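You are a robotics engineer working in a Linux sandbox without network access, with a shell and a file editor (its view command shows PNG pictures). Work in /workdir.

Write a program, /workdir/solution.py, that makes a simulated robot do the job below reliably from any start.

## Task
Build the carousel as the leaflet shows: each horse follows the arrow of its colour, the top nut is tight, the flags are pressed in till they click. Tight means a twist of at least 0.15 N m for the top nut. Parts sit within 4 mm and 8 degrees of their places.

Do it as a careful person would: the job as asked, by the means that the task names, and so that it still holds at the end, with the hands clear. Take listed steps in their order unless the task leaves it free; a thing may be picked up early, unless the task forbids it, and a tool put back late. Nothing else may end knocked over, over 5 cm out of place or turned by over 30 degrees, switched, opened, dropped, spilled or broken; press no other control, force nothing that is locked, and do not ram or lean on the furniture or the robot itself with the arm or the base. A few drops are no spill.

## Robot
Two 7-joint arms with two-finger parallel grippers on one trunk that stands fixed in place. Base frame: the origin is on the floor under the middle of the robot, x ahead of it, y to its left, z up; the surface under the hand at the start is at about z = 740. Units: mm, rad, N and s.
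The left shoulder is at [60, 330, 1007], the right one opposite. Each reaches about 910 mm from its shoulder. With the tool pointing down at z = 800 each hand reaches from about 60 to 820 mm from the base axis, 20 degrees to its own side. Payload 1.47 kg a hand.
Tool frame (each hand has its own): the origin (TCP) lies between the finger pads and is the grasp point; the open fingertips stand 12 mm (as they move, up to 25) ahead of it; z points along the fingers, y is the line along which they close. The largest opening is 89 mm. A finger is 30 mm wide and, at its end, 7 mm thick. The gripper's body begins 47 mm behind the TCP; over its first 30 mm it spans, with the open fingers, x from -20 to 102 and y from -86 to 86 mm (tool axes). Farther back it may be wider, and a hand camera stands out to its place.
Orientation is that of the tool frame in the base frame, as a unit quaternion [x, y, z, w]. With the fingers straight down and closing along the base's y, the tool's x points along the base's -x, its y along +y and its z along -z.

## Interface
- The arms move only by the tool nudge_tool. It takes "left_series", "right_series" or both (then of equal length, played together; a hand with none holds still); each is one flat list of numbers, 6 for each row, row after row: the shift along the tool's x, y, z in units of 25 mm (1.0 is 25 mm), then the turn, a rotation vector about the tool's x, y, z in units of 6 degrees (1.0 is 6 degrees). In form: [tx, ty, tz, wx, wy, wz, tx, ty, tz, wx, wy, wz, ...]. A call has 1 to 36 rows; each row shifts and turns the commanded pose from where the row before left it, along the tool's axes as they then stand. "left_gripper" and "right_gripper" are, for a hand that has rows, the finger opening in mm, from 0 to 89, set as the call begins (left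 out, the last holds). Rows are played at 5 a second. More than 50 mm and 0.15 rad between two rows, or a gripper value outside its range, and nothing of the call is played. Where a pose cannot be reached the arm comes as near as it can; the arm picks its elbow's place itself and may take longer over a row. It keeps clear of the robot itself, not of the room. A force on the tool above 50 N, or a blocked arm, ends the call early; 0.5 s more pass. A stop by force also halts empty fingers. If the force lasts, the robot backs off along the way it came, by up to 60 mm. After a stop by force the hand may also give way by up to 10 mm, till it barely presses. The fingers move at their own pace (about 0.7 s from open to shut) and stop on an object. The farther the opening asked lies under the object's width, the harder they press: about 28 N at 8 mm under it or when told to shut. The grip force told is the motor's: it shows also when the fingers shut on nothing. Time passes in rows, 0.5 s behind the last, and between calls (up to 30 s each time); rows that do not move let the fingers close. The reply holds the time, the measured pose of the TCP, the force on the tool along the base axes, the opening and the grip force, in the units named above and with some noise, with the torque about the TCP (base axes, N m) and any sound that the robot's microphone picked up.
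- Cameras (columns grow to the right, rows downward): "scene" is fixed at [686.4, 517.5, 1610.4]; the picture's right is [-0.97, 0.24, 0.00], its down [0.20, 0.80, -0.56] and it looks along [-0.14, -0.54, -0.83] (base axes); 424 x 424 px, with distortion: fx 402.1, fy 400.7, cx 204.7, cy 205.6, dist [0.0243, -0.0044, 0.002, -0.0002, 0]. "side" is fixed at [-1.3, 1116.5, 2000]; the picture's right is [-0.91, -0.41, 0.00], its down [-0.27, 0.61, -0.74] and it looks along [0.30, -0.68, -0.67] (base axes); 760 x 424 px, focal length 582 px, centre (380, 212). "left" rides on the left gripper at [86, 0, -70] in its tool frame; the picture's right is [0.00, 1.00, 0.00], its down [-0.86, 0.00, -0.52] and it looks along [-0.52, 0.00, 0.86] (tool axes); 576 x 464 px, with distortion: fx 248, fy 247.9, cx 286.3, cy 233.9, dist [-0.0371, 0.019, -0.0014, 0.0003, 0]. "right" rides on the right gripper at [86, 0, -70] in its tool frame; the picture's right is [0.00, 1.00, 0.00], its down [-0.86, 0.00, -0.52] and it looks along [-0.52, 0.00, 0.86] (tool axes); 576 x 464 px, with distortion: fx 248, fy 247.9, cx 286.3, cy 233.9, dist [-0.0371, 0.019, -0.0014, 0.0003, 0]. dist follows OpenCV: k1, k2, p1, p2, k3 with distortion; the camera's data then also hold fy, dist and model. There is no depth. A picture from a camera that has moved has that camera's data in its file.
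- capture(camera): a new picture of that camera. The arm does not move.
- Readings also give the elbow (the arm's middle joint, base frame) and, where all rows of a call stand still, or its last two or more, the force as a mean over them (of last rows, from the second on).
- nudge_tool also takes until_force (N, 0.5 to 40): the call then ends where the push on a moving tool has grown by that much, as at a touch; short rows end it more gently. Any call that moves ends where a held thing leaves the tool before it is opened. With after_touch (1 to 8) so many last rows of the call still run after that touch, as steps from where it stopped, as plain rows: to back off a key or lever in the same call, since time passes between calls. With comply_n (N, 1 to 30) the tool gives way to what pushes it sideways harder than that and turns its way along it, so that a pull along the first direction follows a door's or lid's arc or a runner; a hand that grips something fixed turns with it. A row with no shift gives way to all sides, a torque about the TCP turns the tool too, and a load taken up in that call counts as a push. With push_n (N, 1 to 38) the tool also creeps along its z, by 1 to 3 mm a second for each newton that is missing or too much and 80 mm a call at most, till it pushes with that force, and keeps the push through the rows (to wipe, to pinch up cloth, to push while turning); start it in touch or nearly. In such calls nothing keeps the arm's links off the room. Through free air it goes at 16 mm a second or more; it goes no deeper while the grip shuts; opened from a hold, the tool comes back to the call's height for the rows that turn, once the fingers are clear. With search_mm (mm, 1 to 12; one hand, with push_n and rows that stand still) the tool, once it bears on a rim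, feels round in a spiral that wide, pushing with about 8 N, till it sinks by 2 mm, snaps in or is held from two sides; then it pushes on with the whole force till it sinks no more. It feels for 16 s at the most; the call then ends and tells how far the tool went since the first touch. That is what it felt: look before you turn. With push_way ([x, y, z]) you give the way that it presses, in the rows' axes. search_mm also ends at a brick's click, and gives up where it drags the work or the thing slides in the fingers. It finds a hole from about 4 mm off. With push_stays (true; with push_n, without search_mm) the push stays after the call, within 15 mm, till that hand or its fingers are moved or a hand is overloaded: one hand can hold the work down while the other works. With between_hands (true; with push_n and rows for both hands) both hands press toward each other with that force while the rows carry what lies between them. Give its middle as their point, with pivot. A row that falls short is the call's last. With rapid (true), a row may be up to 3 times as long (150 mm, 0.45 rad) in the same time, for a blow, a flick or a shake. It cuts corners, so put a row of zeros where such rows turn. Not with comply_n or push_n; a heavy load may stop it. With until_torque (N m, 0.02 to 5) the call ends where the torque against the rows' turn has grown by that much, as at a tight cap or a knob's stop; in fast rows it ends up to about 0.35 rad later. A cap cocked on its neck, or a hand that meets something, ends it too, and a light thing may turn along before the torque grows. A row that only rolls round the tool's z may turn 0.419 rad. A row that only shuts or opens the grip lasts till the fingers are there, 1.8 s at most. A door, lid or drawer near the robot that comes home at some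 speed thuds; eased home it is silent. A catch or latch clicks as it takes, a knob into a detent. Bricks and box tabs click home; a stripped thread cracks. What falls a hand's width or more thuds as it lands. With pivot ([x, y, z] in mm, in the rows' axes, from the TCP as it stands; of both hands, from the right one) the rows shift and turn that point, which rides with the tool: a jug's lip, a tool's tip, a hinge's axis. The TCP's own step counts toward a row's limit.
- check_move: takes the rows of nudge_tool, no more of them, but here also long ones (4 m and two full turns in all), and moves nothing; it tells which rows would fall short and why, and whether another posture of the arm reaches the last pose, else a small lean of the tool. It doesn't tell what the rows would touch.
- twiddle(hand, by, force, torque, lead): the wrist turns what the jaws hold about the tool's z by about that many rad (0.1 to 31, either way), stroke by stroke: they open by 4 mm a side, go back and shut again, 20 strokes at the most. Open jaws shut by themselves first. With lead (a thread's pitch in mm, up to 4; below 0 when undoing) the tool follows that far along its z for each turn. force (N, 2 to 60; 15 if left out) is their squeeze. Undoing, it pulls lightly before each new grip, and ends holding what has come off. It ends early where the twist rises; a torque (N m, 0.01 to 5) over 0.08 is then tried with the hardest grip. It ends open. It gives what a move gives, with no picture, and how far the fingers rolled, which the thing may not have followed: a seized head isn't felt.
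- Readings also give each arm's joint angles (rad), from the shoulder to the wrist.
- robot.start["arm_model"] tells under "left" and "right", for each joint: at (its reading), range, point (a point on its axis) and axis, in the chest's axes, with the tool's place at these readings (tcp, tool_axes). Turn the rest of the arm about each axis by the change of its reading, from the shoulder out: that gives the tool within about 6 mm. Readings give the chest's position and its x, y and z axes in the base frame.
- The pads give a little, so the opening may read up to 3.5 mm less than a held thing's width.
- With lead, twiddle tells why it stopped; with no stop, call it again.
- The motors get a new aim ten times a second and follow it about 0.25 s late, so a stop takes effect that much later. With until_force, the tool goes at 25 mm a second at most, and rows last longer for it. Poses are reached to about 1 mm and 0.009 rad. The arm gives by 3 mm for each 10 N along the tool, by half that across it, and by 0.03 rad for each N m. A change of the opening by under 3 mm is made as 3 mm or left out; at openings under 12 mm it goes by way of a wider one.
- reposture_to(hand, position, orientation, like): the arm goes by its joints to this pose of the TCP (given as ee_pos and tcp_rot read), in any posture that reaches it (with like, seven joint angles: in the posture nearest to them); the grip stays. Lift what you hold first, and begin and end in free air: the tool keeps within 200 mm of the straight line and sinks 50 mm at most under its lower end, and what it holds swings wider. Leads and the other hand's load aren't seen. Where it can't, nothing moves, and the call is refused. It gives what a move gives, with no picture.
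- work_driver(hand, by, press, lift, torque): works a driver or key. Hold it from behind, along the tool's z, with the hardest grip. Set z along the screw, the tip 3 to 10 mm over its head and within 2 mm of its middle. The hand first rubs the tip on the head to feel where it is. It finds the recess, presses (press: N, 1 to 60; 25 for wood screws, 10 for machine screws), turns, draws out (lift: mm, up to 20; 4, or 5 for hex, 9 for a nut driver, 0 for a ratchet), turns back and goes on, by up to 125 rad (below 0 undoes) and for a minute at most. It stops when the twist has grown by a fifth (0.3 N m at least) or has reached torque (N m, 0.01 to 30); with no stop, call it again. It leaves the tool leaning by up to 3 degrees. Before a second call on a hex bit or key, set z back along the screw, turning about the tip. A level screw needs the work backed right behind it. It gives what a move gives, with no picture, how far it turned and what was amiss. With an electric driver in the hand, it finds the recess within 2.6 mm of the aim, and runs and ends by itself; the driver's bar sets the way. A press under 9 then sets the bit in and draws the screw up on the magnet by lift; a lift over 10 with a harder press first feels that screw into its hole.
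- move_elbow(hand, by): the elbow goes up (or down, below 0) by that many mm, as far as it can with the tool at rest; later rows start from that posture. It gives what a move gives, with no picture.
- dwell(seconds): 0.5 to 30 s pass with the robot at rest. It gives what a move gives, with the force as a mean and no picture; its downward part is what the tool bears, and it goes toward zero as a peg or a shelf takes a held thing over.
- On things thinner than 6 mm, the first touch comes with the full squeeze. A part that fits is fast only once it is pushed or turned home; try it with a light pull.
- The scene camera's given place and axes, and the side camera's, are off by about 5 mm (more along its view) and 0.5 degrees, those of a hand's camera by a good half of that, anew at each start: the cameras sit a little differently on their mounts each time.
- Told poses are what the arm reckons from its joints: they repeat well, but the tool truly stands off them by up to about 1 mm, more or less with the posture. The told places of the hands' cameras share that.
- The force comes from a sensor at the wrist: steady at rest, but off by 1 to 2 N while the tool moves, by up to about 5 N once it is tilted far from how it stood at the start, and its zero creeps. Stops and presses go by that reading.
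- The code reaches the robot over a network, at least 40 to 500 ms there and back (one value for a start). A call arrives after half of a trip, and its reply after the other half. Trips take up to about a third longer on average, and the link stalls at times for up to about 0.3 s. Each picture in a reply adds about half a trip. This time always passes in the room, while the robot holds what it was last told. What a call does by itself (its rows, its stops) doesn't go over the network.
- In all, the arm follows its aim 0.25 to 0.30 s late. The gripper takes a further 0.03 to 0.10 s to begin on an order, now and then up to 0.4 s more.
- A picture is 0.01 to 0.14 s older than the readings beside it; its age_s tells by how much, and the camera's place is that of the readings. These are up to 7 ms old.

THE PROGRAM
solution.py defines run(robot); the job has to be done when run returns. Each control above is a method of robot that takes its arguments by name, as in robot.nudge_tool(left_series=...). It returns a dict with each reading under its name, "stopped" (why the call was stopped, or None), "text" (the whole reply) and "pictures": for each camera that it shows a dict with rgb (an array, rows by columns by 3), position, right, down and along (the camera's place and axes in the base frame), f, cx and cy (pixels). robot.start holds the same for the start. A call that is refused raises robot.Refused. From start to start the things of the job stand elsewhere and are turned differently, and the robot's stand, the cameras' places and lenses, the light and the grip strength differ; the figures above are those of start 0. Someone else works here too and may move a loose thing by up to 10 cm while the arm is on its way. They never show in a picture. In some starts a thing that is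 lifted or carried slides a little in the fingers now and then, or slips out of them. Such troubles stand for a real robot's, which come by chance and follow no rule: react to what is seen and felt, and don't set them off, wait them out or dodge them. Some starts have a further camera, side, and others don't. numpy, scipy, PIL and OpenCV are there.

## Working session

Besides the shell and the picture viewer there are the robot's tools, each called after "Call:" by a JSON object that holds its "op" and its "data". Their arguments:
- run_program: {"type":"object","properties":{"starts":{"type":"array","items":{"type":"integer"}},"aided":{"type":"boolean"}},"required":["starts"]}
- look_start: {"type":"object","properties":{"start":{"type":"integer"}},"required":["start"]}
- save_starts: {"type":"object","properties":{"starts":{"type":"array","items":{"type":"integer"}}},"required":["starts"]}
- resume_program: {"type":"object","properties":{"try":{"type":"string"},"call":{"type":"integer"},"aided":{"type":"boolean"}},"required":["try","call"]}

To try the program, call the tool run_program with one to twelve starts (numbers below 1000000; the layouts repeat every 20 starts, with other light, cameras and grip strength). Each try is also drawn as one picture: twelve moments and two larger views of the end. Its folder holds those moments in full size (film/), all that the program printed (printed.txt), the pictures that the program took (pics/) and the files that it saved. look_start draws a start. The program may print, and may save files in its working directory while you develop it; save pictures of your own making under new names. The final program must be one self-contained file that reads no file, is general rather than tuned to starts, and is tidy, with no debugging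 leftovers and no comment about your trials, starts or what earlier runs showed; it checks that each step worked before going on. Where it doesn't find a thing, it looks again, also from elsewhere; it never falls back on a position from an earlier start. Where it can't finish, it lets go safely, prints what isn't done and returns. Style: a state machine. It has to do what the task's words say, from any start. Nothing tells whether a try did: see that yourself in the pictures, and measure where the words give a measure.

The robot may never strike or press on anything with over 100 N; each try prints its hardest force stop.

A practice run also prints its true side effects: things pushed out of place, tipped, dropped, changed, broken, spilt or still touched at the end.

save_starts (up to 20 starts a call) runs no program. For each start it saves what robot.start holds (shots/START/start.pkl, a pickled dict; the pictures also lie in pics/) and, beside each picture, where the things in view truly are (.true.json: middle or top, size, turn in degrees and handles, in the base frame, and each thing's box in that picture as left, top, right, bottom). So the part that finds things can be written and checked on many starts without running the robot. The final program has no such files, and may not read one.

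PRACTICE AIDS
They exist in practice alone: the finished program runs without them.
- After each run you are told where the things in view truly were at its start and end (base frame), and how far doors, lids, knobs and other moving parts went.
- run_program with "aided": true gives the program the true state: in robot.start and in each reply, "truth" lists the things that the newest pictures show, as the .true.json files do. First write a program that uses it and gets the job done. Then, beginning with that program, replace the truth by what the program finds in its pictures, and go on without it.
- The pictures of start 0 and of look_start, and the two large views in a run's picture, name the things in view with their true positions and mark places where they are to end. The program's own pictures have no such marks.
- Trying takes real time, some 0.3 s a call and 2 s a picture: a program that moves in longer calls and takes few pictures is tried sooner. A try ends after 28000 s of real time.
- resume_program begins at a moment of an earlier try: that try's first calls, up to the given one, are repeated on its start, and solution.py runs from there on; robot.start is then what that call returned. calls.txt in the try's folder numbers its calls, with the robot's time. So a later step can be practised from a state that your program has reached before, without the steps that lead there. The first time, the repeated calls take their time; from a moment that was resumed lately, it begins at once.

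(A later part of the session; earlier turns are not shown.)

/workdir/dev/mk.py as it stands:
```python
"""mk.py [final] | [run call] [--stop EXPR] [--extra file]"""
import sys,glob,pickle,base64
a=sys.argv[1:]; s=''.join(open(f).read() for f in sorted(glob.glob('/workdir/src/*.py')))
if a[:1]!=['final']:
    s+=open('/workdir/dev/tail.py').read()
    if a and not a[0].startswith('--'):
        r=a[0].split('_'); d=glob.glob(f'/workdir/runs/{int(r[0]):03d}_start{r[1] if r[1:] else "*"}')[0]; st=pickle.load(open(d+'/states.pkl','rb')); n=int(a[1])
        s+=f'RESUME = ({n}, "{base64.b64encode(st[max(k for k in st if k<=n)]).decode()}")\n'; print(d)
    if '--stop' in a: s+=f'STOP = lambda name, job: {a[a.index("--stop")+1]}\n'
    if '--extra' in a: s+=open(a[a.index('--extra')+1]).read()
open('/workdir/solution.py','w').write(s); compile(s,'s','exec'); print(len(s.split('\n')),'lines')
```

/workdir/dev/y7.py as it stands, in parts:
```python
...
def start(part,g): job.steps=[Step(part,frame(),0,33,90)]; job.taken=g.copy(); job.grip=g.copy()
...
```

View /tmp/c135.png

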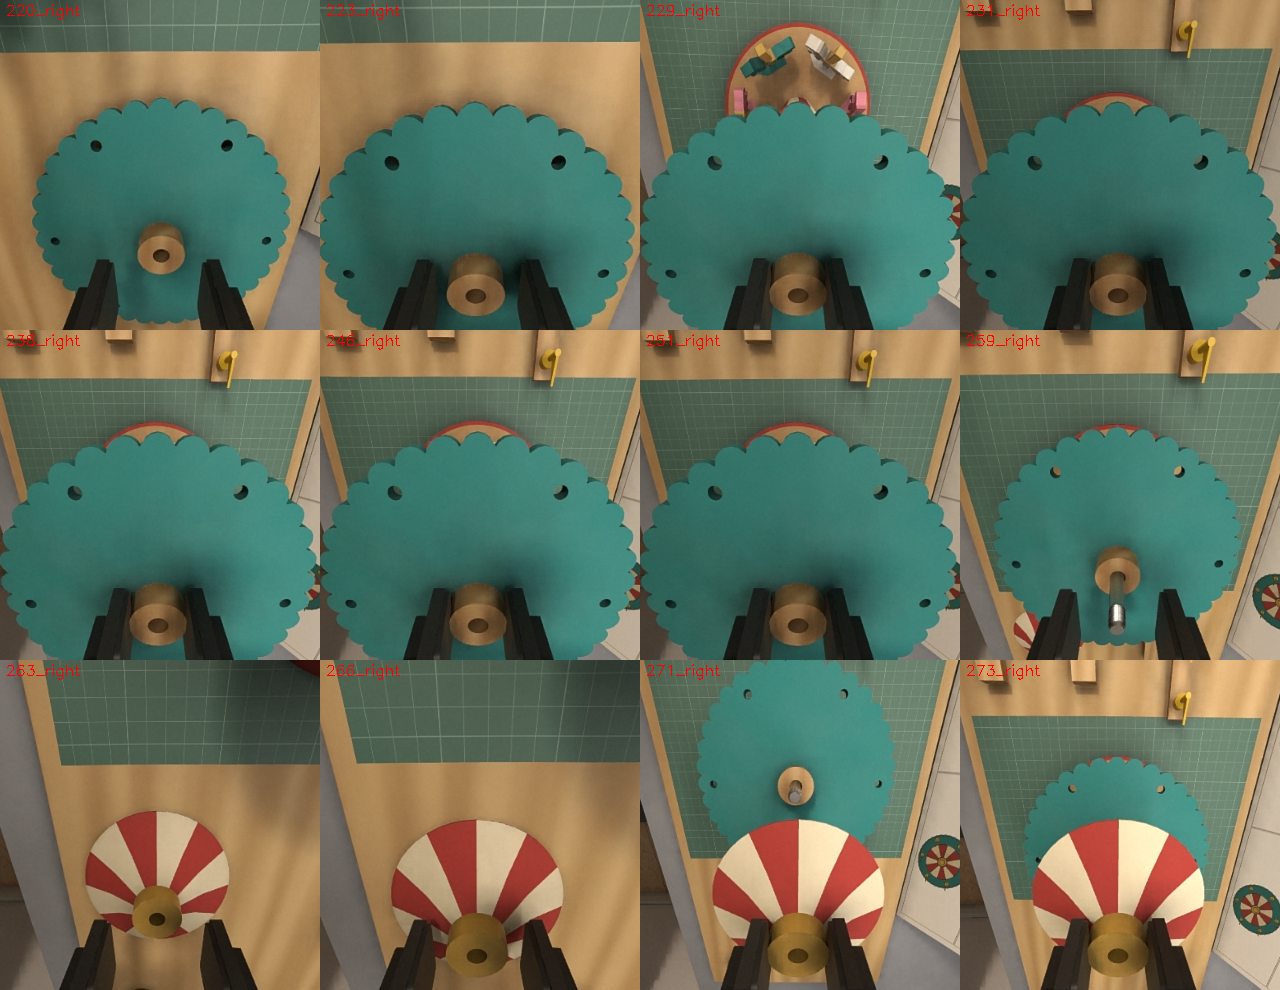

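```bash
cd /workdir && python3 dev/mk.py final && cp solution.py dev/final_v9.py && diff dev/final_v8.py solution.py; python3 -m pyflakes solution.py 2>/dev/null | head; awk 'length>120' solution.py | wc -l; grep -n "open(\|print(\|truth" solution.py; python3 -c "
import cv2,numpy as np
d='runs/038_start135/pics/'
ims=[cv2.imread(d+n+'.png')[0:330,130:450] for n in '091_left 181_left 206_left 215_left'.split()]
cv2.imwrite('/tmp/c135.png',np.hstack(ims))
"
```

```text
1938 lines
134a135
>             "redness": ramp(u, -1.0, 1.0),
315,317c316,320
<     def arrow(self, views, pose, angle):
<         """The colour of the arrow at a socket, and 1 if it points anticlockwise, else -1."""
<         def seen(colour, points):
---
>     def arrows(self, views, pose):
>         """By its socket's angle, each arrow's colour, and 1 if it points anticlockwise, else -1.
> 
>         There are two of each colour, so they are told apart by their rank in redness, which holds in any light."""
>         def seen(colour, angle, points):
321,322c324,328
<         colour = max(PAINTS, key=lambda paint: seen(paint, arc(7, 0, 0, 160, 3)))
<         return colour, max((1, -1), key=lambda way: seen(colour, line((0, 14 * way, 0), (0, 16 * way, 0), 3)))
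---
>         def way(angle):
>             return max((1, -1), key=lambda end: seen("paint", angle, line((0, 14 * end, 0), (0, 16 * end, 0), 3)))
> 
>         ranked = sorted(range(0, 360, 60), key=lambda angle: -seen("redness", angle, arc(7, 0, 0, 160, 3)))
>         return {angle: (PAINTS[rank // 2], way(angle)) for rank, angle in enumerate(ranked)}
1534c1540
<         arrows = {angle: BASE.arrow(views[-1], pose, angle) for angle in range(0, 360, 60)}
---
>         arrows = BASE.arrows(views[0] + views[1], pose)
1536c1542
<                     key=lambda angle: abs(wrap(yaw_of(pose) + angle)), default=0)
---
>                     key=lambda angle: abs(wrap(yaw_of(pose) + angle)))
0
1218:            print("Stopped:", trouble)
1223:        print("Not done: " + ", ".join(undone) if undone else "The carousel is built.")
```

View /tmp/c135.png

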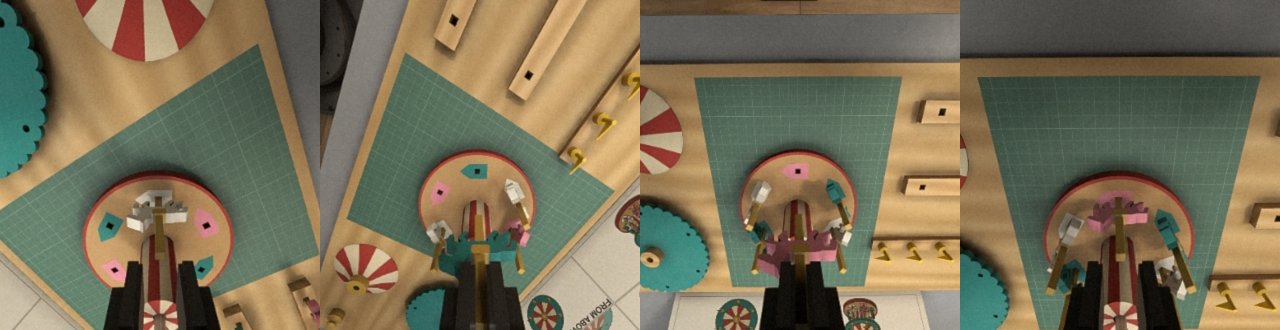

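Call:
{"op": "run_program", "data": {"starts": [144,145,146,147,148,149,150,151,152,153], "aided": false}}

```text
start 144: the program ran to its end; ended at 871 s after 442 calls; force stops 0; side effects: none; picture: runs/039_start144/film.png
truly, at the start (base frame, mm): striped column middle [578.0, -305.0, 793.0], turned -90.0 degrees; pink horse middle [483.0, 335.0, 800.0], turned -90.0 degrees; white horse middle [568.0, 255.0, 800.0], turned -90.0 degrees; teal horse middle [483.0, 255.0, 800.0], turned -90.0 degrees; pink horse middle [483.0, 175.0, 800.0], turned -90.0 degrees; white horse middle [568.0, 335.0, 800.0], turned -90.0 degrees; teal horse middle [568.0, 175.0, 800.0], turned -90.0 degrees; canopy disc middle [663.0, -185.0, 772.0], turned -90.0 degrees; striped roof middle [503.0, -165.0, 770.0], turned -90.0 degrees; top nut middle [488.0, -290.0, 766.0], turned 90.0 degrees; flag peg middle [658.0, 343.0, 774.0], turned -90.0 degrees; flag peg middle [658.0, 301.0, 774.0], turned -90.0 degrees; flag peg middle [658.0, 259.0, 774.0], turned -90.0 degrees; flag peg middle [658.0, 217.0, 774.0], turned -90.0 degrees; flag peg middle [658.0, 175.0, 774.0], turned -90.0 degrees; flag peg middle [658.0, 133.0, 774.0], turned -90.0 degrees
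truly, at the end (base frame, mm): striped column middle [597.0, 15.0, 812.0], turned -97.0 degrees; pink horse middle [545.0, 23.0, 804.0], turned -98.0 degrees; white horse middle [565.0, -26.0, 804.0], turned -38.0 degrees; teal horse middle [578.0, 65.0, 804.0], turned -158.0 degrees; pink horse middle [651.0, 8.0, 804.0], turned 82.0 degrees; white horse middle [631.0, 58.0, 804.0], turned 142.0 degrees; teal horse middle [618.0, -34.0, 804.0], turned 22.0 degrees; canopy disc middle [598.0, 16.0, 867.0], turned -95.0 degrees; striped roof middle [598.0, 16.0, 885.0], turned -95.0 degrees; top nut middle [598.0, 16.0, 923.0], turned 164.0 degrees; flag peg middle [534.0, 14.0, 879.0], turned -96.0 degrees; flag peg middle [570.0, 67.0, 879.0], turned -98.0 degrees; flag peg middle [635.0, 61.0, 879.0], turned -92.0 degrees; flag peg middle [661.0, 3.0, 879.0], turned -97.0 degrees; flag peg middle [624.0, -49.0, 879.0], turned -99.0 degrees; flag peg middle [561.0, -44.0, 879.0], turned -98.0 degrees
The carousel is built.

start 145: the program ran to its end; ended at 1026 s after 462 calls; force stops 0; side effects: none; picture: runs/039_start145/film.png
truly, at the start (base frame, mm): striped column middle [578.0, -305.0, 793.0], turned -90.0 degrees; pink horse middle [483.0, 335.0, 800.0], turned -90.0 degrees; white horse middle [568.0, 255.0, 800.0], turned -90.0 degrees; teal horse middle [483.0, 255.0, 800.0], turned -90.0 degrees; pink horse middle [483.0, 175.0, 800.0], turned -90.0 degrees; white horse middle [568.0, 335.0, 800.0], turned -90.0 degrees; teal horse middle [568.0, 175.0, 800.0], turned -90.0 degrees; canopy disc middle [663.0, -185.0, 772.0], turned -90.0 degrees; striped roof middle [503.0, -165.0, 770.0], turned -90.0 degrees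; top nut middle [488.0, -290.0, 766.0], turned 90.0 degrees; flag peg middle [658.0, 343.0, 774.0], turned -90.0 degrees; flag peg middle [658.0, 301.0, 774.0], turned -90.0 degrees; flag peg middle [658.0, 259.0, 774.0], turned -90.0 degrees; flag peg middle [658.0, 217.0, 774.0], turned -90.0 degrees; flag peg middle [658.0, 175.0, 774.0], turned -90.0 degrees; flag peg middle [658.0, 133.0, 774.0], turned -90.0 degrees
truly, at the end (base frame, mm): striped column middle [594.0, 21.0, 812.0], turned -97.0 degrees; pink horse middle [542.0, 27.0, 804.0], turned -96.0 degrees; white horse middle [563.0, -21.0, 804.0], turned -36.0 degrees; teal horse middle [573.0, 70.0, 804.0], turned -155.0 degrees; pink horse middle [648.0, 16.0, 804.0], turned 84.0 degrees; white horse middle [626.0, 64.0, 804.0], turned 144.0 degrees; teal horse middle [616.0, -27.0, 804.0], turned 24.0 degrees; canopy disc middle [595.0, 21.0, 867.0], turned -100.0 degrees; striped roof middle [594.0, 21.0, 885.0], turned -99.0 degrees; top nut middle [595.0, 22.0, 923.0], turned 132.0 degrees; flag peg middle [531.0, 24.0, 879.0], turned -101.0 degrees; flag peg middle [572.0, 74.0, 879.0], turned -99.0 degrees; flag peg middle [635.0, 63.0, 879.0], turned -97.0 degrees; flag peg middle [657.0, 3.0, 879.0], turned -100.0 degrees; flag peg middle [616.0, -46.0, 879.0], turned -98.0 degrees; flag peg middle [553.0, -35.0, 879.0], turned -101.0 degrees
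The carousel is built.

start 146: the program ran to its end; ended at 1106 s after 499 calls; force stops 0; side effects: none; picture: runs/039_start146/film.png
truly, at the start (base frame, mm): striped column middle [578.0, -305.0, 793.0], turned -90.0 degrees; pink horse middle [483.0, 335.0, 800.0], turned -90.0 degrees; white horse middle [568.0, 255.0, 800.0], turned -90.0 degrees; teal horse middle [483.0, 255.0, 800.0], turned -90.0 degrees; pink horse middle [483.0, 175.0, 800.0], turned -90.0 degrees; white horse middle [568.0, 335.0, 800.0], turned -90.0 degrees; teal horse middle [568.0, 175.0, 800.0], turned -90.0 degrees; canopy disc middle [663.0, -185.0, 772.0], turned -90.0 degrees; striped roof middle [503.0, -165.0, 770.0], turned -90.0 degrees; top nut middle [488.0, -290.0, 766.0], turned 90.0 degrees; flag peg middle [658.0, 343.0, 774.0], turned -90.0 degrees; flag peg middle [658.0, 301.0, 774.0], turned -90.0 degrees; flag peg middle [658.0, 259.0, 774.0], turned -90.0 degrees; flag peg middle [658.0, 217.0, 774.0], turned -90.0 degrees; flag peg middle [658.0, 175.0, 774.0], turned -90.0 degrees; flag peg middle [658.0, 133.0, 774.0], turned -90.0 degrees
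truly, at the end (base frame, mm): striped column middle [602.0, 19.0, 812.0], turned -108.0 degrees; pink horse middle [552.0, 35.0, 804.0], turned -107.0 degrees; white horse middle [564.0, -17.0, 804.0], turned -47.0 degrees; teal horse middle [591.0, 71.0, 804.0], turned -167.0 degrees; pink horse middle [653.0, 4.0, 804.0], turned 73.0 degrees; white horse middle [641.0, 56.0, 804.0], turned 133.0 degrees; teal horse middle [615.0, -32.0, 804.0], turned 13.0 degrees; canopy disc middle [602.0, 20.0, 867.0], turned -109.0 degrees; striped roof middle [602.0, 19.0, 885.0], turned -109.0 degrees; top nut middle [603.0, 19.0, 923.0], turned 142.0 degrees; flag peg middle [539.0, 34.0, 879.0], turned -112.0 degrees; flag peg middle [588.0, 76.0, 879.0], turned -112.0 degrees; flag peg middle [649.0, 55.0, 879.0], turned -107.0 degrees; flag peg middle [661.0, -8.0, 879.0], turned -107.0 degrees; flag peg middle [612.0, -50.0, 879.0], turned -108.0 degrees; flag peg middle [551.0, -29.0, 879.0], turned -111.0 degrees
The carousel is built.

start 147: the program ran to its end; ended at 988 s after 441 calls; force stops 0; side effects: none; picture: runs/039_start147/film.png
truly, at the start (base frame, mm): striped column middle [578.0, -305.0, 793.0], turned -90.0 degrees; pink horse middle [483.0, 335.0, 800.0], turned -90.0 degrees; white horse middle [568.0, 255.0, 800.0], turned -90.0 degrees; teal horse middle [483.0, 255.0, 800.0], turned -90.0 degrees; pink horse middle [483.0, 175.0, 800.0], turned -90.0 degrees; white horse middle [568.0, 335.0, 800.0], turned -90.0 degrees; teal horse middle [568.0, 175.0, 800.0], turned -90.0 degrees; canopy disc middle [663.0, -185.0, 772.0], turned -90.0 degrees; striped roof middle [503.0, -165.0, 770.0], turned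 -90.0 degrees; top nut middle [488.0, -290.0, 766.0], turned 90.0 degrees; flag peg middle [658.0, 343.0, 774.0], turned -90.0 degrees; flag peg middle [658.0, 301.0, 774.0], turned -90.0 degrees; flag peg middle [658.0, 259.0, 774.0], turned -90.0 degrees; flag peg middle [658.0, 217.0, 774.0], turned -90.0 degrees; flag peg middle [658.0, 175.0, 774.0], turned -90.0 degrees; flag peg middle [658.0, 133.0, 774.0], turned -90.0 degrees
truly, at the end (base frame, mm): striped column middle [604.0, 19.0, 812.0], turned -89.0 degrees; pink horse middle [550.0, 19.0, 804.0], turned -92.0 degrees; white horse middle [576.0, -27.0, 804.0], turned -32.0 degrees; teal horse middle [578.0, 65.0, 804.0], turned -152.0 degrees; pink horse middle [656.0, 17.0, 804.0], turned 88.0 degrees; white horse middle [631.0, 63.0, 804.0], turned 148.0 degrees; teal horse middle [629.0, -29.0, 804.0], turned 28.0 degrees; canopy disc middle [604.0, 19.0, 867.0], turned -92.0 degrees; striped roof middle [603.0, 19.0, 885.0], turned -92.0 degrees; top nut middle [603.0, 18.0, 923.0], turned 161.0 degrees; flag peg middle [540.0, 14.0, 879.0], turned -90.0 degrees; flag peg middle [574.0, 68.0, 879.0], turned -90.0 degrees; flag peg middle [638.0, 66.0, 879.0], turned -90.0 degrees; flag peg middle [668.0, 9.0, 879.0], turned -90.0 degrees; flag peg middle [633.0, -45.0, 879.0], turned -94.0 degrees; flag peg middle [570.0, -43.0, 879.0], turned -90.0 degrees
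The carousel is built.

start 148: the program ran to its end; ended at 992 s after 442 calls; force stops 0; side effects: none; picture: runs/039_start148/film.png
truly, at the start (base frame, mm): striped column middle [578.0, -305.0, 793.0], turned -90.0 degrees; pink horse middle [483.0, 335.0, 800.0], turned -90.0 degrees; white horse middle [568.0, 255.0, 800.0], turned -90.0 degrees; teal horse middle [483.0, 255.0, 800.0], turned -90.0 degrees; pink horse middle [483.0, 175.0, 800.0], turned -90.0 degrees; white horse middle [568.0, 335.0, 800.0], turned -90.0 degrees; teal horse middle [568.0, 175.0, 800.0], turned -90.0 degrees; canopy disc middle [663.0, -185.0, 772.0], turned -90.0 degrees; striped roof middle [503.0, -165.0, 770.0], turned -90.0 degrees; top nut middle [488.0, -290.0, 766.0], turned 90.0 degrees; flag peg middle [658.0, 343.0, 774.0], turned -90.0 degrees; flag peg middle [658.0, 301.0, 774.0], turned -90.0 degrees; flag peg middle [658.0, 259.0, 774.0], turned -90.0 degrees; flag peg middle [658.0, 217.0, 774.0], turned -90.0 degrees; flag peg middle [658.0, 175.0, 774.0], turned -90.0 degrees; flag peg middle [658.0, 133.0, 774.0], turned -90.0 degrees
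truly, at the end (base frame, mm): striped column middle [601.0, 18.0, 812.0], turned -95.0 degrees; pink horse middle [548.0, 22.0, 804.0], turned -95.0 degrees; white horse middle [570.0, -26.0, 804.0], turned -35.0 degrees; teal horse middle [578.0, 66.0, 804.0], turned -156.0 degrees; pink horse middle [653.0, 13.0, 804.0], turned 85.0 degrees; white horse middle [631.0, 61.0, 804.0], turned 145.0 degrees; teal horse middle [623.0, -30.0, 804.0], turned 25.0 degrees; canopy disc middle [601.0, 18.0, 867.0], turned -95.0 degrees; striped roof middle [601.0, 18.0, 885.0], turned -95.0 degrees; top nut middle [600.0, 18.0, 923.0], turned -84.0 degrees; flag peg middle [537.0, 16.0, 879.0], turned -96.0 degrees; flag peg middle [574.0, 69.0, 879.0], turned -94.0 degrees; flag peg middle [638.0, 63.0, 879.0], turned -93.0 degrees; flag peg middle [664.0, 5.0, 879.0], turned -98.0 degrees; flag peg middle [628.0, -47.0, 879.0], turned -93.0 degrees; flag peg middle [563.0, -42.0, 879.0], turned -96.0 degrees
The carousel is built.

start 149: the program ran to its end; ended at 1015 s after 436 calls; force stops 0; side effects: none; picture: runs/039_start149/film.png
truly, at the start (base frame, mm): striped column middle [578.0, -305.0, 793.0], turned -90.0 degrees; pink horse middle [483.0, 335.0, 800.0], turned -90.0 degrees; white horse middle [568.0, 255.0, 800.0], turned -90.0 degrees; teal horse middle [483.0, 255.0, 800.0], turned -90.0 degrees; pink horse middle [483.0, 175.0, 800.0], turned -90.0 degrees; white horse middle [568.0, 335.0, 800.0], turned -90.0 degrees; teal horse middle [568.0, 175.0, 800.0], turned -90.0 degrees; canopy disc middle [663.0, -185.0, 772.0], turned -90.0 degrees; striped roof middle [503.0, -165.0, 770.0], turned -90.0 degrees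; top nut middle [488.0, -290.0, 766.0], turned 90.0 degrees; flag peg middle [658.0, 343.0, 774.0], turned -90.0 degrees; flag peg middle [658.0, 301.0, 774.0], turned -90.0 degrees; flag peg middle [658.0, 259.0, 774.0], turned -90.0 degrees; flag peg middle [658.0, 217.0, 774.0], turned -90.0 degrees; flag peg middle [658.0, 175.0, 774.0], turned -90.0 degrees; flag peg middle [658.0, 133.0, 774.0], turned -90.0 degrees
truly, at the end (base frame, mm): striped column middle [600.0, 17.0, 812.0], turned -92.0 degrees; pink horse middle [547.0, 19.0, 804.0], turned -93.0 degrees; white horse middle [572.0, -28.0, 804.0], turned -33.0 degrees; teal horse middle [576.0, 64.0, 804.0], turned -153.0 degrees; pink horse middle [653.0, 14.0, 804.0], turned 88.0 degrees; white horse middle [629.0, 62.0, 804.0], turned 148.0 degrees; teal horse middle [625.0, -30.0, 804.0], turned 27.0 degrees; canopy disc middle [600.0, 17.0, 867.0], turned -92.0 degrees; striped roof middle [600.0, 17.0, 885.0], turned -92.0 degrees; top nut middle [600.0, 17.0, 923.0], turned 179.0 degrees; flag peg middle [536.0, 12.0, 879.0], turned -89.0 degrees; flag peg middle [570.0, 67.0, 879.0], turned -89.0 degrees; flag peg middle [634.0, 64.0, 879.0], turned -88.0 degrees; flag peg middle [664.0, 8.0, 879.0], turned -89.0 degrees; flag peg middle [630.0, -46.0, 879.0], turned -95.0 degrees; flag peg middle [566.0, -44.0, 879.0], turned -95.0 degrees
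The carousel is built.

start 150: the program ran to its end; ended at 1082 s after 470 calls; force stops 0; side effects: none; picture: runs/039_start150/film.png
truly, at the start (base frame, mm): striped column middle [578.0, -305.0, 793.0], turned -90.0 degrees; pink horse middle [483.0, 335.0, 800.0], turned -90.0 degrees; white horse middle [568.0, 255.0, 800.0], turned -90.0 degrees; teal horse middle [483.0, 255.0, 800.0], turned -90.0 degrees; pink horse middle [483.0, 175.0, 800.0], turned -90.0 degrees; white horse middle [568.0, 335.0, 800.0], turned -90.0 degrees; teal horse middle [568.0, 175.0, 800.0], turned -90.0 degrees; canopy disc middle [663.0, -185.0, 772.0], turned -90.0 degrees; striped roof middle [503.0, -165.0, 770.0], turned -90.0 degrees; top nut middle [488.0, -290.0, 766.0], turned 90.0 degrees; flag peg middle [658.0, 343.0, 774.0], turned -90.0 degrees; flag peg middle [658.0, 301.0, 774.0], turned -90.0 degrees; flag peg middle [658.0, 259.0, 774.0], turned -90.0 degrees; flag peg middle [658.0, 217.0, 774.0], turned -90.0 degrees; flag peg middle [658.0, 175.0, 774.0], turned -90.0 degrees; flag peg middle [658.0, 133.0, 774.0], turned -90.0 degrees
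truly, at the end (base frame, mm): striped column middle [601.0, 17.0, 812.0], turned -91.0 degrees; pink horse middle [547.0, 20.0, 804.0], turned -92.0 degrees; white horse middle [572.0, -27.0, 804.0], turned -32.0 degrees; teal horse middle [576.0, 65.0, 804.0], turned -152.0 degrees; pink horse middle [654.0, 16.0, 804.0], turned 88.0 degrees; white horse middle [629.0, 63.0, 804.0], turned 148.0 degrees; teal horse middle [625.0, -29.0, 804.0], turned 28.0 degrees; canopy disc middle [601.0, 17.0, 867.0], turned -95.0 degrees; striped roof middle [601.0, 17.0, 885.0], turned -96.0 degrees; top nut middle [600.0, 18.0, 923.0], turned 167.0 degrees; flag peg middle [536.0, 16.0, 879.0], turned -99.0 degrees; flag peg middle [574.0, 68.0, 879.0], turned -93.0 degrees; flag peg middle [637.0, 62.0, 879.0], turned -94.0 degrees; flag peg middle [664.0, 4.0, 879.0], turned -98.0 degrees; flag peg middle [627.0, -48.0, 879.0], turned -99.0 degrees; flag peg middle [563.0, -42.0, 879.0], turned -99.0 degrees
The carousel is built.

start 151: the program ran to its end; ended at 854 s after 433 calls; force stops 0; side effects: none; picture: runs/039_start151/film.png
truly, at the start (base frame, mm): striped column middle [578.0, -305.0, 793.0], turned -90.0 degrees; pink horse middle [483.0, 335.0, 800.0], turned -90.0 degrees; white horse middle [568.0, 255.0, 800.0], turned -90.0 degrees; teal horse middle [483.0, 255.0, 800.0], turned -90.0 degrees; pink horse middle [483.0, 175.0, 800.0], turned -90.0 degrees; white horse middle [568.0, 335.0, 800.0], turned -90.0 degrees; teal horse middle [568.0, 175.0, 800.0], turned -90.0 degrees; canopy disc middle [663.0, -185.0, 772.0], turned -90.0 degrees; striped roof middle [503.0, -165.0, 770.0], turned -90.0 degrees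; top nut middle [488.0, -290.0, 766.0], turned 90.0 degrees; flag peg middle [658.0, 343.0, 774.0], turned -90.0 degrees; flag peg middle [658.0, 301.0, 774.0], turned -90.0 degrees; flag peg middle [658.0, 259.0, 774.0], turned -90.0 degrees; flag peg middle [658.0, 217.0, 774.0], turned -90.0 degrees; flag peg middle [658.0, 175.0, 774.0], turned -90.0 degrees; flag peg middle [658.0, 133.0, 774.0], turned -90.0 degrees
truly, at the end (base frame, mm): striped column middle [595.0, 16.0, 812.0], turned -95.0 degrees; pink horse middle [542.0, 20.0, 804.0], turned -95.0 degrees; white horse middle [564.0, -28.0, 804.0], turned -35.0 degrees; teal horse middle [573.0, 64.0, 804.0], turned -155.0 degrees; pink horse middle [648.0, 10.0, 804.0], turned 85.0 degrees; white horse middle [625.0, 58.0, 804.0], turned 144.0 degrees; teal horse middle [617.0, -33.0, 804.0], turned 25.0 degrees; canopy disc middle [594.0, 15.0, 867.0], turned -96.0 degrees; striped roof middle [595.0, 16.0, 885.0], turned -96.0 degrees; top nut middle [595.0, 15.0, 923.0], turned 164.0 degrees; flag peg middle [530.0, 15.0, 879.0], turned -99.0 degrees; flag peg middle [568.0, 67.0, 879.0], turned -93.0 degrees; flag peg middle [631.0, 60.0, 879.0], turned -93.0 degrees; flag peg middle [658.0, 2.0, 879.0], turned -94.0 degrees; flag peg middle [620.0, -50.0, 879.0], turned -95.0 degrees; flag peg middle [556.0, -44.0, 879.0], turned -99.0 degrees
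The carousel is built.

start 152: the program ran to its end; ended at 976 s after 432 calls; force stops 0; side effects: none; picture: runs/039_start152/film.png
truly, at the start (base frame, mm): striped column middle [578.0, -305.0, 793.0], turned -90.0 degrees; pink horse middle [483.0, 335.0, 800.0], turned -90.0 degrees; white horse middle [568.0, 255.0, 800.0], turned -90.0 degrees; teal horse middle [483.0, 255.0, 800.0], turned -90.0 degrees; pink horse middle [483.0, 175.0, 800.0], turned -90.0 degrees; white horse middle [568.0, 335.0, 800.0], turned -90.0 degrees; teal horse middle [568.0, 175.0, 800.0], turned -90.0 degrees; canopy disc middle [663.0, -185.0, 772.0], turned -90.0 degrees; striped roof middle [503.0, -165.0, 770.0], turned -90.0 degrees; top nut middle [488.0, -290.0, 766.0], turned 90.0 degrees; flag peg middle [658.0, 343.0, 774.0], turned -90.0 degrees; flag peg middle [658.0, 301.0, 774.0], turned -90.0 degrees; flag peg middle [658.0, 259.0, 774.0], turned -90.0 degrees; flag peg middle [658.0, 217.0, 774.0], turned -90.0 degrees; flag peg middle [658.0, 175.0, 774.0], turned -90.0 degrees; flag peg middle [658.0, 133.0, 774.0], turned -90.0 degrees
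truly, at the end (base frame, mm): striped column middle [595.0, 16.0, 812.0], turned -104.0 degrees; pink horse middle [543.0, 30.0, 804.0], turned -104.0 degrees; white horse middle [558.0, -21.0, 804.0], turned -44.0 degrees; teal horse middle [580.0, 68.0, 804.0], turned -164.0 degrees; pink horse middle [646.0, 4.0, 804.0], turned 76.0 degrees; white horse middle [631.0, 55.0, 804.0], turned 136.0 degrees; teal horse middle [609.0, -34.0, 804.0], turned 16.0 degrees; canopy disc middle [595.0, 17.0, 867.0], turned -104.0 degrees; striped roof middle [595.0, 16.0, 885.0], turned -104.0 degrees; top nut middle [595.0, 17.0, 923.0], turned -94.0 degrees; flag peg middle [532.0, 25.0, 879.0], turned -101.0 degrees; flag peg middle [575.0, 71.0, 879.0], turned -105.0 degrees; flag peg middle [638.0, 56.0, 879.0], turned -101.0 degrees; flag peg middle [656.0, -6.0, 879.0], turned -101.0 degrees; flag peg middle [611.0, -52.0, 879.0], turned -107.0 degrees; flag peg middle [549.0, -37.0, 879.0], turned -107.0 degrees
The carousel is built.

start 153: the program ran to its end; ended at 1182 s after 570 calls; force stops 0; side effects: none; picture: runs/039_start153/film.png
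truly, at the start (base frame, mm): striped column middle [578.0, -305.0, 793.0], turned -90.0 degrees; pink horse middle [483.0, 335.0, 800.0], turned -90.0 degrees; white horse middle [568.0, 255.0, 800.0], turned -90.0 degrees; teal horse middle [483.0, 255.0, 800.0], turned -90.0 degrees; pink horse middle [483.0, 175.0, 800.0], turned -90.0 degrees; white horse middle [568.0, 335.0, 800.0], turned -90.0 degrees; teal horse middle [568.0, 175.0, 800.0], turned -90.0 degrees; canopy disc middle [663.0, -185.0, 772.0], turned -90.0 degrees; striped roof middle [503.0, -165.0, 770.0], turned -90.0 degrees; top nut middle [488.0, -290.0, 766.0], turned 90.0 degrees; flag peg middle [658.0, 343.0, 774.0], turned -90.0 degrees; flag peg middle [658.0, 301.0, 774.0], turned -90.0 degrees; flag peg middle [658.0, 259.0, 774.0], turned -90.0 degrees; flag peg middle [658.0, 217.0, 774.0], turned -90.0 degrees; flag peg middle [658.0, 175.0, 774.0], turned -90.0 degrees; flag peg middle [658.0, 133.0, 774.0], turned -90.0 degrees
truly, at the end (base frame, mm): striped column middle [601.0, 18.0, 812.0], turned -94.0 degrees; pink horse middle [548.0, 22.0, 804.0], turned -95.0 degrees; white horse middle [570.0, -26.0, 804.0], turned -35.0 degrees; teal horse middle [578.0, 66.0, 804.0], turned -155.0 degrees; pink horse middle [653.0, 13.0, 804.0], turned 85.0 degrees; white horse middle [631.0, 61.0, 804.0], turned 145.0 degrees; teal horse middle [623.0, -31.0, 804.0], turned 25.0 degrees; canopy disc middle [600.0, 18.0, 867.0], turned -96.0 degrees; striped roof middle [600.0, 18.0, 885.0], turned -96.0 degrees; top nut middle [600.0, 18.0, 923.0], turned -85.0 degrees; flag peg middle [536.0, 17.0, 879.0], turned -94.0 degrees; flag peg middle [574.0, 69.0, 879.0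], turned -93.0 degrees; flag peg middle [638.0, 62.0, 879.0], turned -93.0 degrees; flag peg middle [664.0, 4.0, 879.0], turned -94.0 degrees; flag peg middle [626.0, -48.0, 879.0], turned -94.0 degrees; flag peg middle [563.0, -41.0, 879.0], turned -93.0 degrees
The carousel is built.
```

View /workdir/runs/039_start153/film.png

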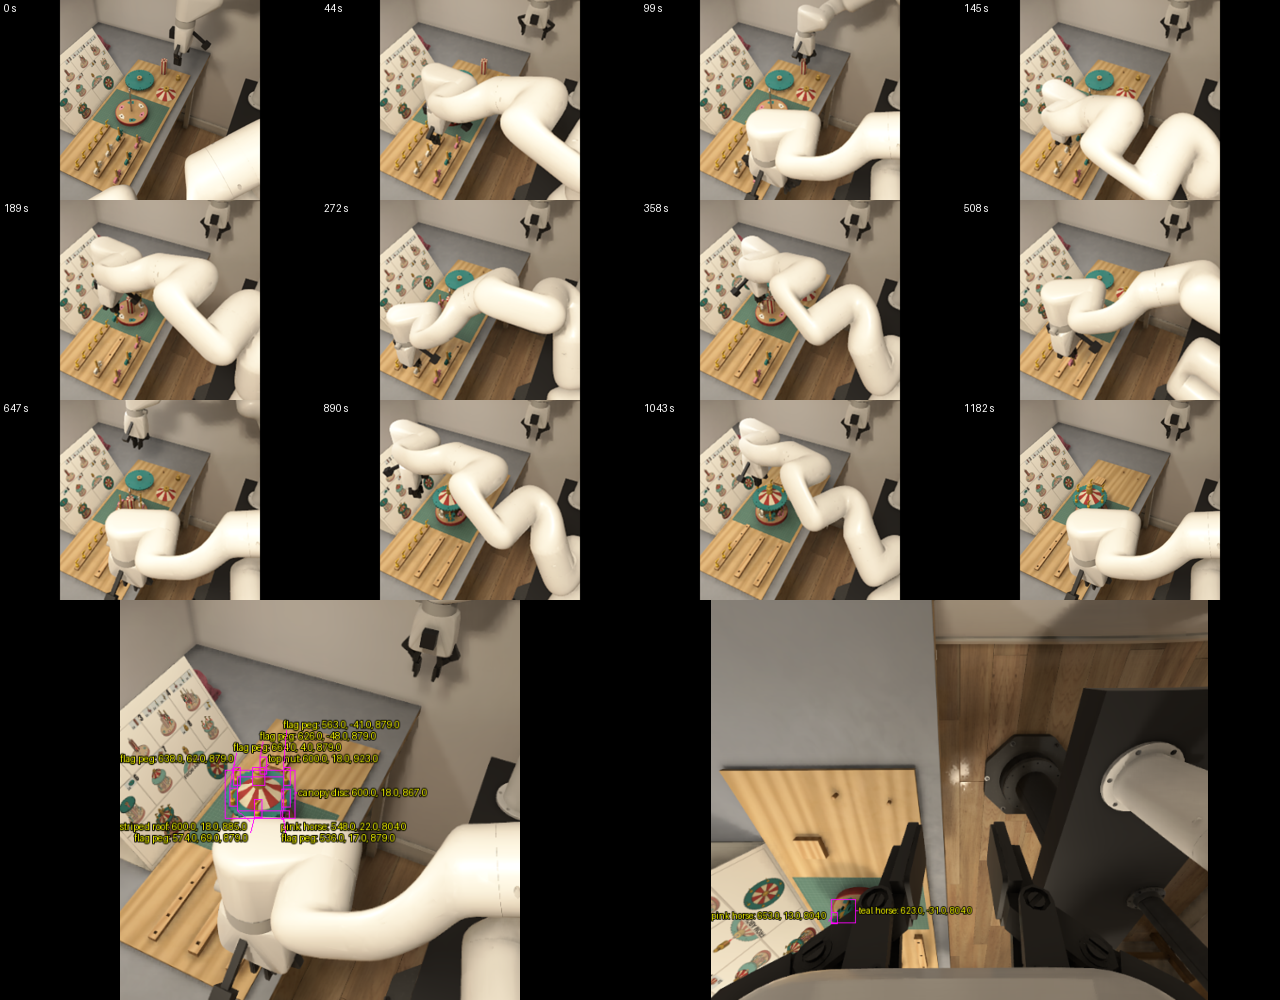

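View /workdir/runs/039_start146/film.png

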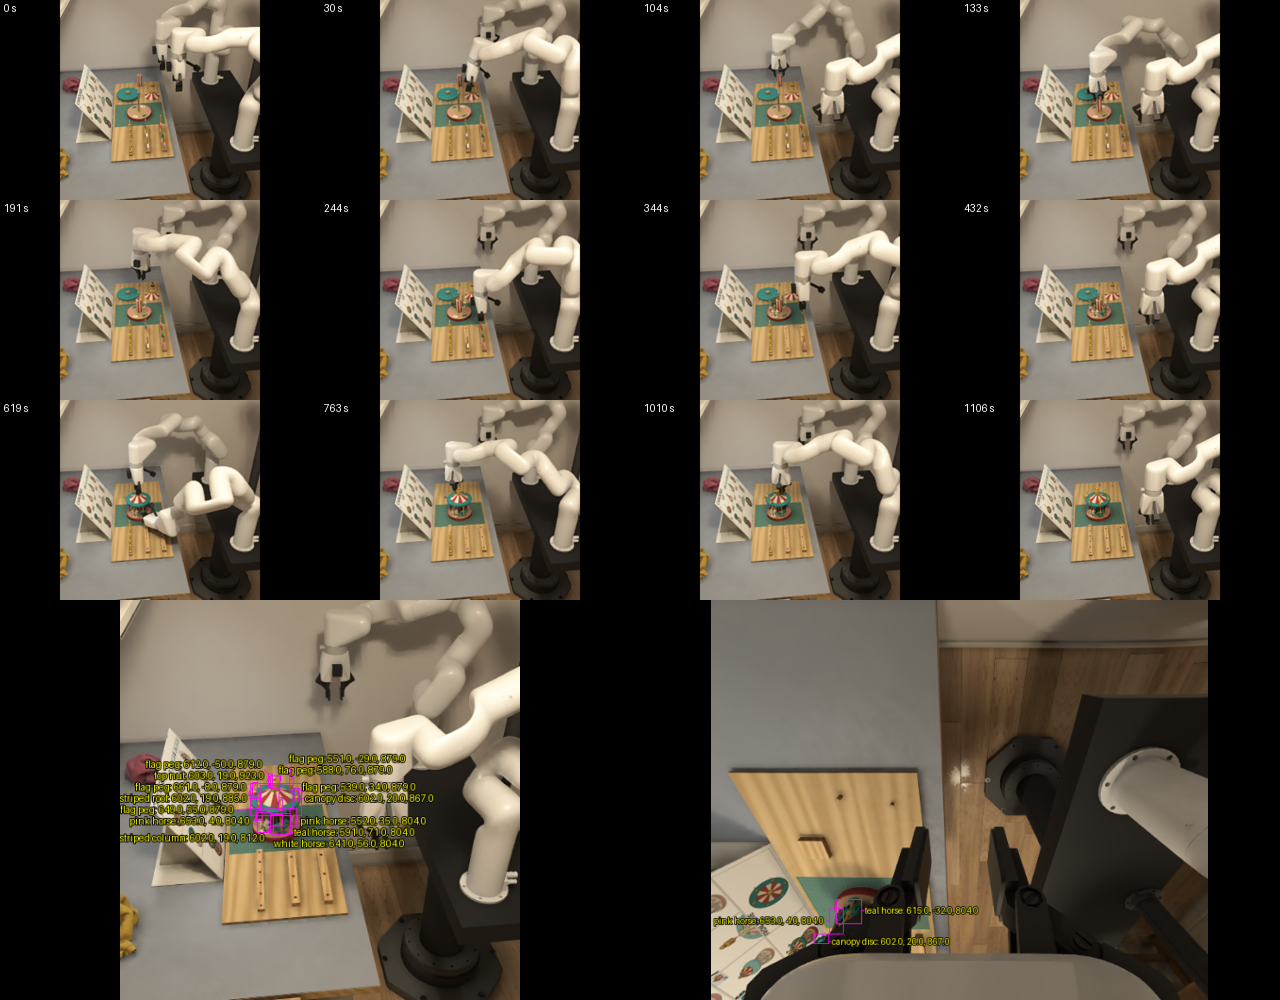

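```bash
cd /workdir && cmp solution.py dev/final_v9.py && cmp solution.py runs/039_start153/solution.py && echo same && python3 - <<'EOF'
import glob,re
for d in sorted(glob.glob('runs/039_start*')):
    c=[l.split() for l in open(d+'/calls.txt')]
    s=''.join({'capture':'c','reposture_to':'r','nudge_tool':'n'}.get(x[3],'?') for x in c)
    print(d[-3:],len(s),'look-rounds at calls',[(m.start()+1,c[m.start()][1]) for m in re.finditer(r'(?:r+n*c){3,}',s) if m.start()>30])
    print('   ',s)
EOF
```

```text
same
144 442 look-rounds at calls []
    rrcrcrcrcrcrrcrcrcrcrcrcrrcrcrncnncnnnncncnnnncrrncnncnnnncncnnnncnncnrncnncnnnncncnnnncnncnrncnncnnnnncncnnnncnncnrncnncnnnncncnnnncnncnrncnncnnnnnncncnnnncnncnrncnncnnnnncncnnncnncnrrncnncnnnncncnnnnnncnrncnncnnnncncnnnnnncrncnncnnnnncncnnnnnrnnnnnnnnnnnnnnnnnnnnnnnnnnnnnnnnnnnnnnnnnnnnnnnnnnnnnnnrnncrrncnncnnnnncncnnnnnnncnrncnncnnnnncncnnnnnnncnrncnncnnnnncncnnnnnncnrncnncnnnnncncnnnnnncnrncnncnnnnncncnnnnnncnrncnncnnnnncncnnnnnnnncnr
145 462 look-rounds at calls []
    rrcrcrcrcrcrrcrcrcrcrcrcrrcrcrncnncnnnncncncnnnnnncrrncnncnnnncncnnnncnncnrncnncnnnnncncncnnnncnncnrncnncnnnncncnnnncnncnrncnncnnnnncncnnnncnncnrncnncnnnnncncnnnncnncnrncnncnnnnnncncnnnncnncnrrncnncnnnncncnnnnnncnnnncnrncnncnnnncncnnnnnnncnrncnncnnnnncncnnnrnnnnnnnnnnnnnnnnnnnnnnnnnnnnnnnnnnnnnnnnnnnnnnnnnnnnnnnnnnnnnnrnncrrncnncnnnnncncnnnnnnncnrncnncnnnnncncnnnnnnncnrncnncnnnnncncnnnnnnncnrncnncnnnncncnnnnnnncnrncnncnnnnncncnnnnnncnrncnncnnnnncncnnnnnnncnr
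146 499 look-rounds at calls []
    rrcrcrcrcrcrrcrcrcrcrcrcrrcrcrncnncnnnncncncnnnnnncrrncnncnnnncncncnncnncnrncnncnnnnncncnnnncnncnrncnncnnnncncnnnncnncnrncnncnnnncncnncnncnrncnncnnnnnncncnncnncnrncnncnnnnncncnnnncnncnrrncnncnnnncncnnnnncnrncnncnnnncncnnnnncnrncnncnnnnncncnnnnnrnnnnnnnnnnnnnnnnnnnnnnnnnnnnnnnnnnnnnnnnnnnnnnnnnnnnnnnrnncrrncnncnnnnncncnnnnnnncnrncnncnnnncncnnnnnncnrncnncnnnncncncnnnnnncnrncnncnnnnncncncnnnnnnnncnrncnncnnnnncncnnnnnnnncncncnnnnnnncncncnnnnnnnncncnnnnnnncncnnnnnnncncnnnnnnncnrncnncnnnncncnnnnnncnr
147 441 look-rounds at calls []
    rrcrcrcrcrcrrcrcrcrcrcrcrrcrcrncnncnnnncncncnnnnnncrrncnncnnnncncnncnncnrncnncnnnnncncncnncnncnrncnncnnnncncnnnncnncnrncnncnnnnncncnncnncnrncnncnnnnnncncnnnncnncnrncnncnnnnncncnnnncnncnrrncnncnnnncncnnnnnncnrncnncnnnncncnnnncrncnncnnnncncncnnnnnrnnnnnnnnnnnnnnnnnnnnnnnnnnnnnnnnnnnnnnnnnnnnnnnnnnnnnnnrnncrrncnncnnnnncncnnnnnnncnrncnncnnnnncncnnnnncnrncnncnnnnncncnnnnnncnrncnncnnnnncncnnnnnncnrncnncnnnncncnnnnnnncnrncnncnnnnncncnnnnnnnncnr
148 442 look-rounds at calls []
    rrcrcrcrcrcrrcrcrcrcrcrcrrcrcrncnncnnnncncncnnnnnncrrncnncnnnncncnncnncnrncnncnnnncncnnnncnncnrncnncnnnncncnnncnncnrncnncnnnncncnnnncnncnrncnncnnnnnncncnncnncnrncnncnnnnnncncnnnncnncnrrncnncnnnnncncnnnncnrncnncnnnncncnnnnnncrncnncnnnncncnnnnnrnnnnnnnnnnnnnnnnnnnnnnnnnnnnnnnnnnnnnnnnnnnnnnnnnnnnnnnnnnrnncrrncnncnnnnncncnnnnnncnrncnncnnnnncncnnnnnnncnrncnncnnnnncncnnnnncnrncnncnnnnncncncnnnnnnncnrncnncnnnnncncnnnnnnncnrncnncnnnnncncnnnnncnr
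149 436 look-rounds at calls []
    rrcrcrcrcrcrrcrcrcrcrcrcrrcrcrncnncnnnnncncnnnncrrncnncnnnncncnnnncnncnrncnncnnnncncnnnncnncnrncnncnnnnncncnnnncnncnrncnncnnnncncnncnncnrncnncnnnnnncncnnncnncnrncnncnnnnnncncnnncnncnrrncnncnnnncncnnnncnrncnncnnnncncnnnnnncrncnncnnnncncnnnnnrnnnnnnnnnnnnnnnnnnnnnnnnnnnnnnnnnnnnnnnnnnnnnnnnrnncrrncnrncncnncnnnnncncnnnnncnrncnncnnnnncncnnnnnnncnrncnncnnnnncncnnnnnnncnrncnncnnnnncncnnnnnnncnrncnncnnnnncncnnnnnncnrncnncnnnnncncnnnnnnncnr
150 470 look-rounds at calls [(172, '433.1'), (181, '463.6')]
    rrcrcrcrcrcrrcrcrcrcrcrcrrcrcrncnncnnnncncnnnnnncrrncnncnnnncncnncnncnrncnncnnnnncncnnnncnncnrncnncnnnnncncnnnncnncnrncnncnnnncncnnncnncnrncnncnnnnncncnnnncnncnrncnncnnnnnrcrcrcrcnrcrcrcrcrncnncnnnnncncnnnncnncnrrncnncnnnncncnnnnnncnnnnnncnrncnncnnnncncnnnnncrncnncnnnnncncnnnnnrnnnnnnnnnnnnnnnnnnnnnnnnnnnnnnnnnnnnnnnnnnnnnnnnnrnncrrncnncnnnnncncnnnnnnncnrncnncnnnnncncnnnnncnrncnncnnnnncncnnnnnnncnrncnncnnnnncncnnnnnnncnrncnncnnnnncncnnnnnnncnrncnncnnnnncncnnnnnnncnr
151 433 look-rounds at calls []
    rrcrcrcrcrcrrcrcrcrcrcrcrrcrcrncnncnnnncncnnnncrrncnncnnnncncnnnncnncnrncnncnnnncncnnnncnncnrncnncnnnncncnnnncnncnrncnncnnnncncnnnncnncnrncnncnnnnncncnnnncnncnrncnncnnnnncncnncnncnrrncnncnnnncncnnnncnrncnncnnnncncnnnnncrncnncnnnncncnnnnnrnnnnnnnnnnnnnnnnnnnnnnnnnnnnnnnnnnnnnnnnnnnnnnnnnnnnnnnrnncrrncnncnnnnncncnnnnnnncnrncnncnnnnncncnnnnnnncnrncnncnnnnncncnnnnnnncnrncnncnnnnncncnnnnncnrncnncnnnnncncnnnnnnncnrncnncnnnnncncnnnnncnr
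152 432 look-rounds at calls []
    rrcrcrcrcrcrrcrcrcrcrcrcrrcrcrncnncnnnncncnnnnnncrrncnncnnnnncncncnnncnncnrncnncnnnnncncnnnncnncnrncnncnnnnncncnnnncnncnrncnncnnnnncncnnnncnncnrncnncnnnnnncncnncnncnrncnncnnnnncncnnnncnncnrrncnncnnnncncnnnnnncnrncnncnnnncncnnnnnncrncnncnnnnncncnnnrnnnnnnnnnnnnnnnnnnnnnnnnnnnnnnnnnnnnnnnnnnnnnnrnncrrncnncnnnnncncnnnnnnncnrncnncnnnnncncnnnnncnrncnncnnnncncnnnnnnncnrncnncnnnnncncnnnnnncnrncnncnnnnncncnnnnnnnncnrncnncnnnncncnnnnncnr
153 570 look-rounds at calls [(128, '285.2'), (137, '320.0'), (179, '404.0'), (188, '432.2'), (229, '518.4'), (238, '555.2'), (443, '947.5'), (452, '971.4')]
    rrcrcrcrcrcrrcrcrcrcrcrcrrcrcrncnncnnnncncnnnnnncrrncnncnnnnncncnnncnncnrncnncnnnncncnnnncnncnrncnncnnnncncnnnncnncnrncnncnnnnnrcrcrcrcnrcrcrcrcrncnncnnnncncnnnncnncnrncnncnnnnnnrcrcrcrcnrcrcrcrcrncnncnnnncncnnnncnncnrncnncnnnnnrcrcrcrcnrcrcrcrcrnnnnnnrnrnnnnrnncncnnnncnncnrncnncnnnnncncnnnnnncnrncnrncncnncnnnncncnnnnnncrncnncnnnncncnnnnnrnnnnnnnnnnnnnnnnnnnnnnnnnnnnnnnnnnnnnnnnnnnnnnnnnnnnnnnnnnrnncrrncnrncncnncnnnnncncnnnnncnrncnncnnnnnrcrcrcrcnrcrcrcrcrncnncnnnnncncnnnnncnrncnncnnnnncncncnnnnnnnncnrncnncnnnnncncnnnnncnrncnncnnnnncncnnnnncnrncnncnnnnncncnnnnncnr
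```

```bash
cd /workdir && python3 - <<'EOF'
import cv2,glob,os,numpy as np
rows=[]
for s,call in ((150,181),(153,137),(153,188),(153,238),(153,452)):
    d=f'runs/039_start{s}'
    c=[l.split() for l in open(d+'/calls.txt')]
    k=sum(x[3]=='capture' for x in c[:call])
    fs=[f for f in sorted(glob.glob(d+'/pics/*.png')) if not os.path.basename(f).startswith('000')]
    ims=[cv2.putText(cv2.imread(f)[20:300,130:450].copy(),f'{s} {os.path.basename(f)}',(5,15),0,0.5,(0,0,255),1) for f in (fs[k-5],fs[k],fs[k+1],fs[k+3])]
    rows.append(np.hstack(ims))
cv2.imwrite('/tmp/slips.png',np.vstack(rows))
EOF
```

```text
(no output)
```

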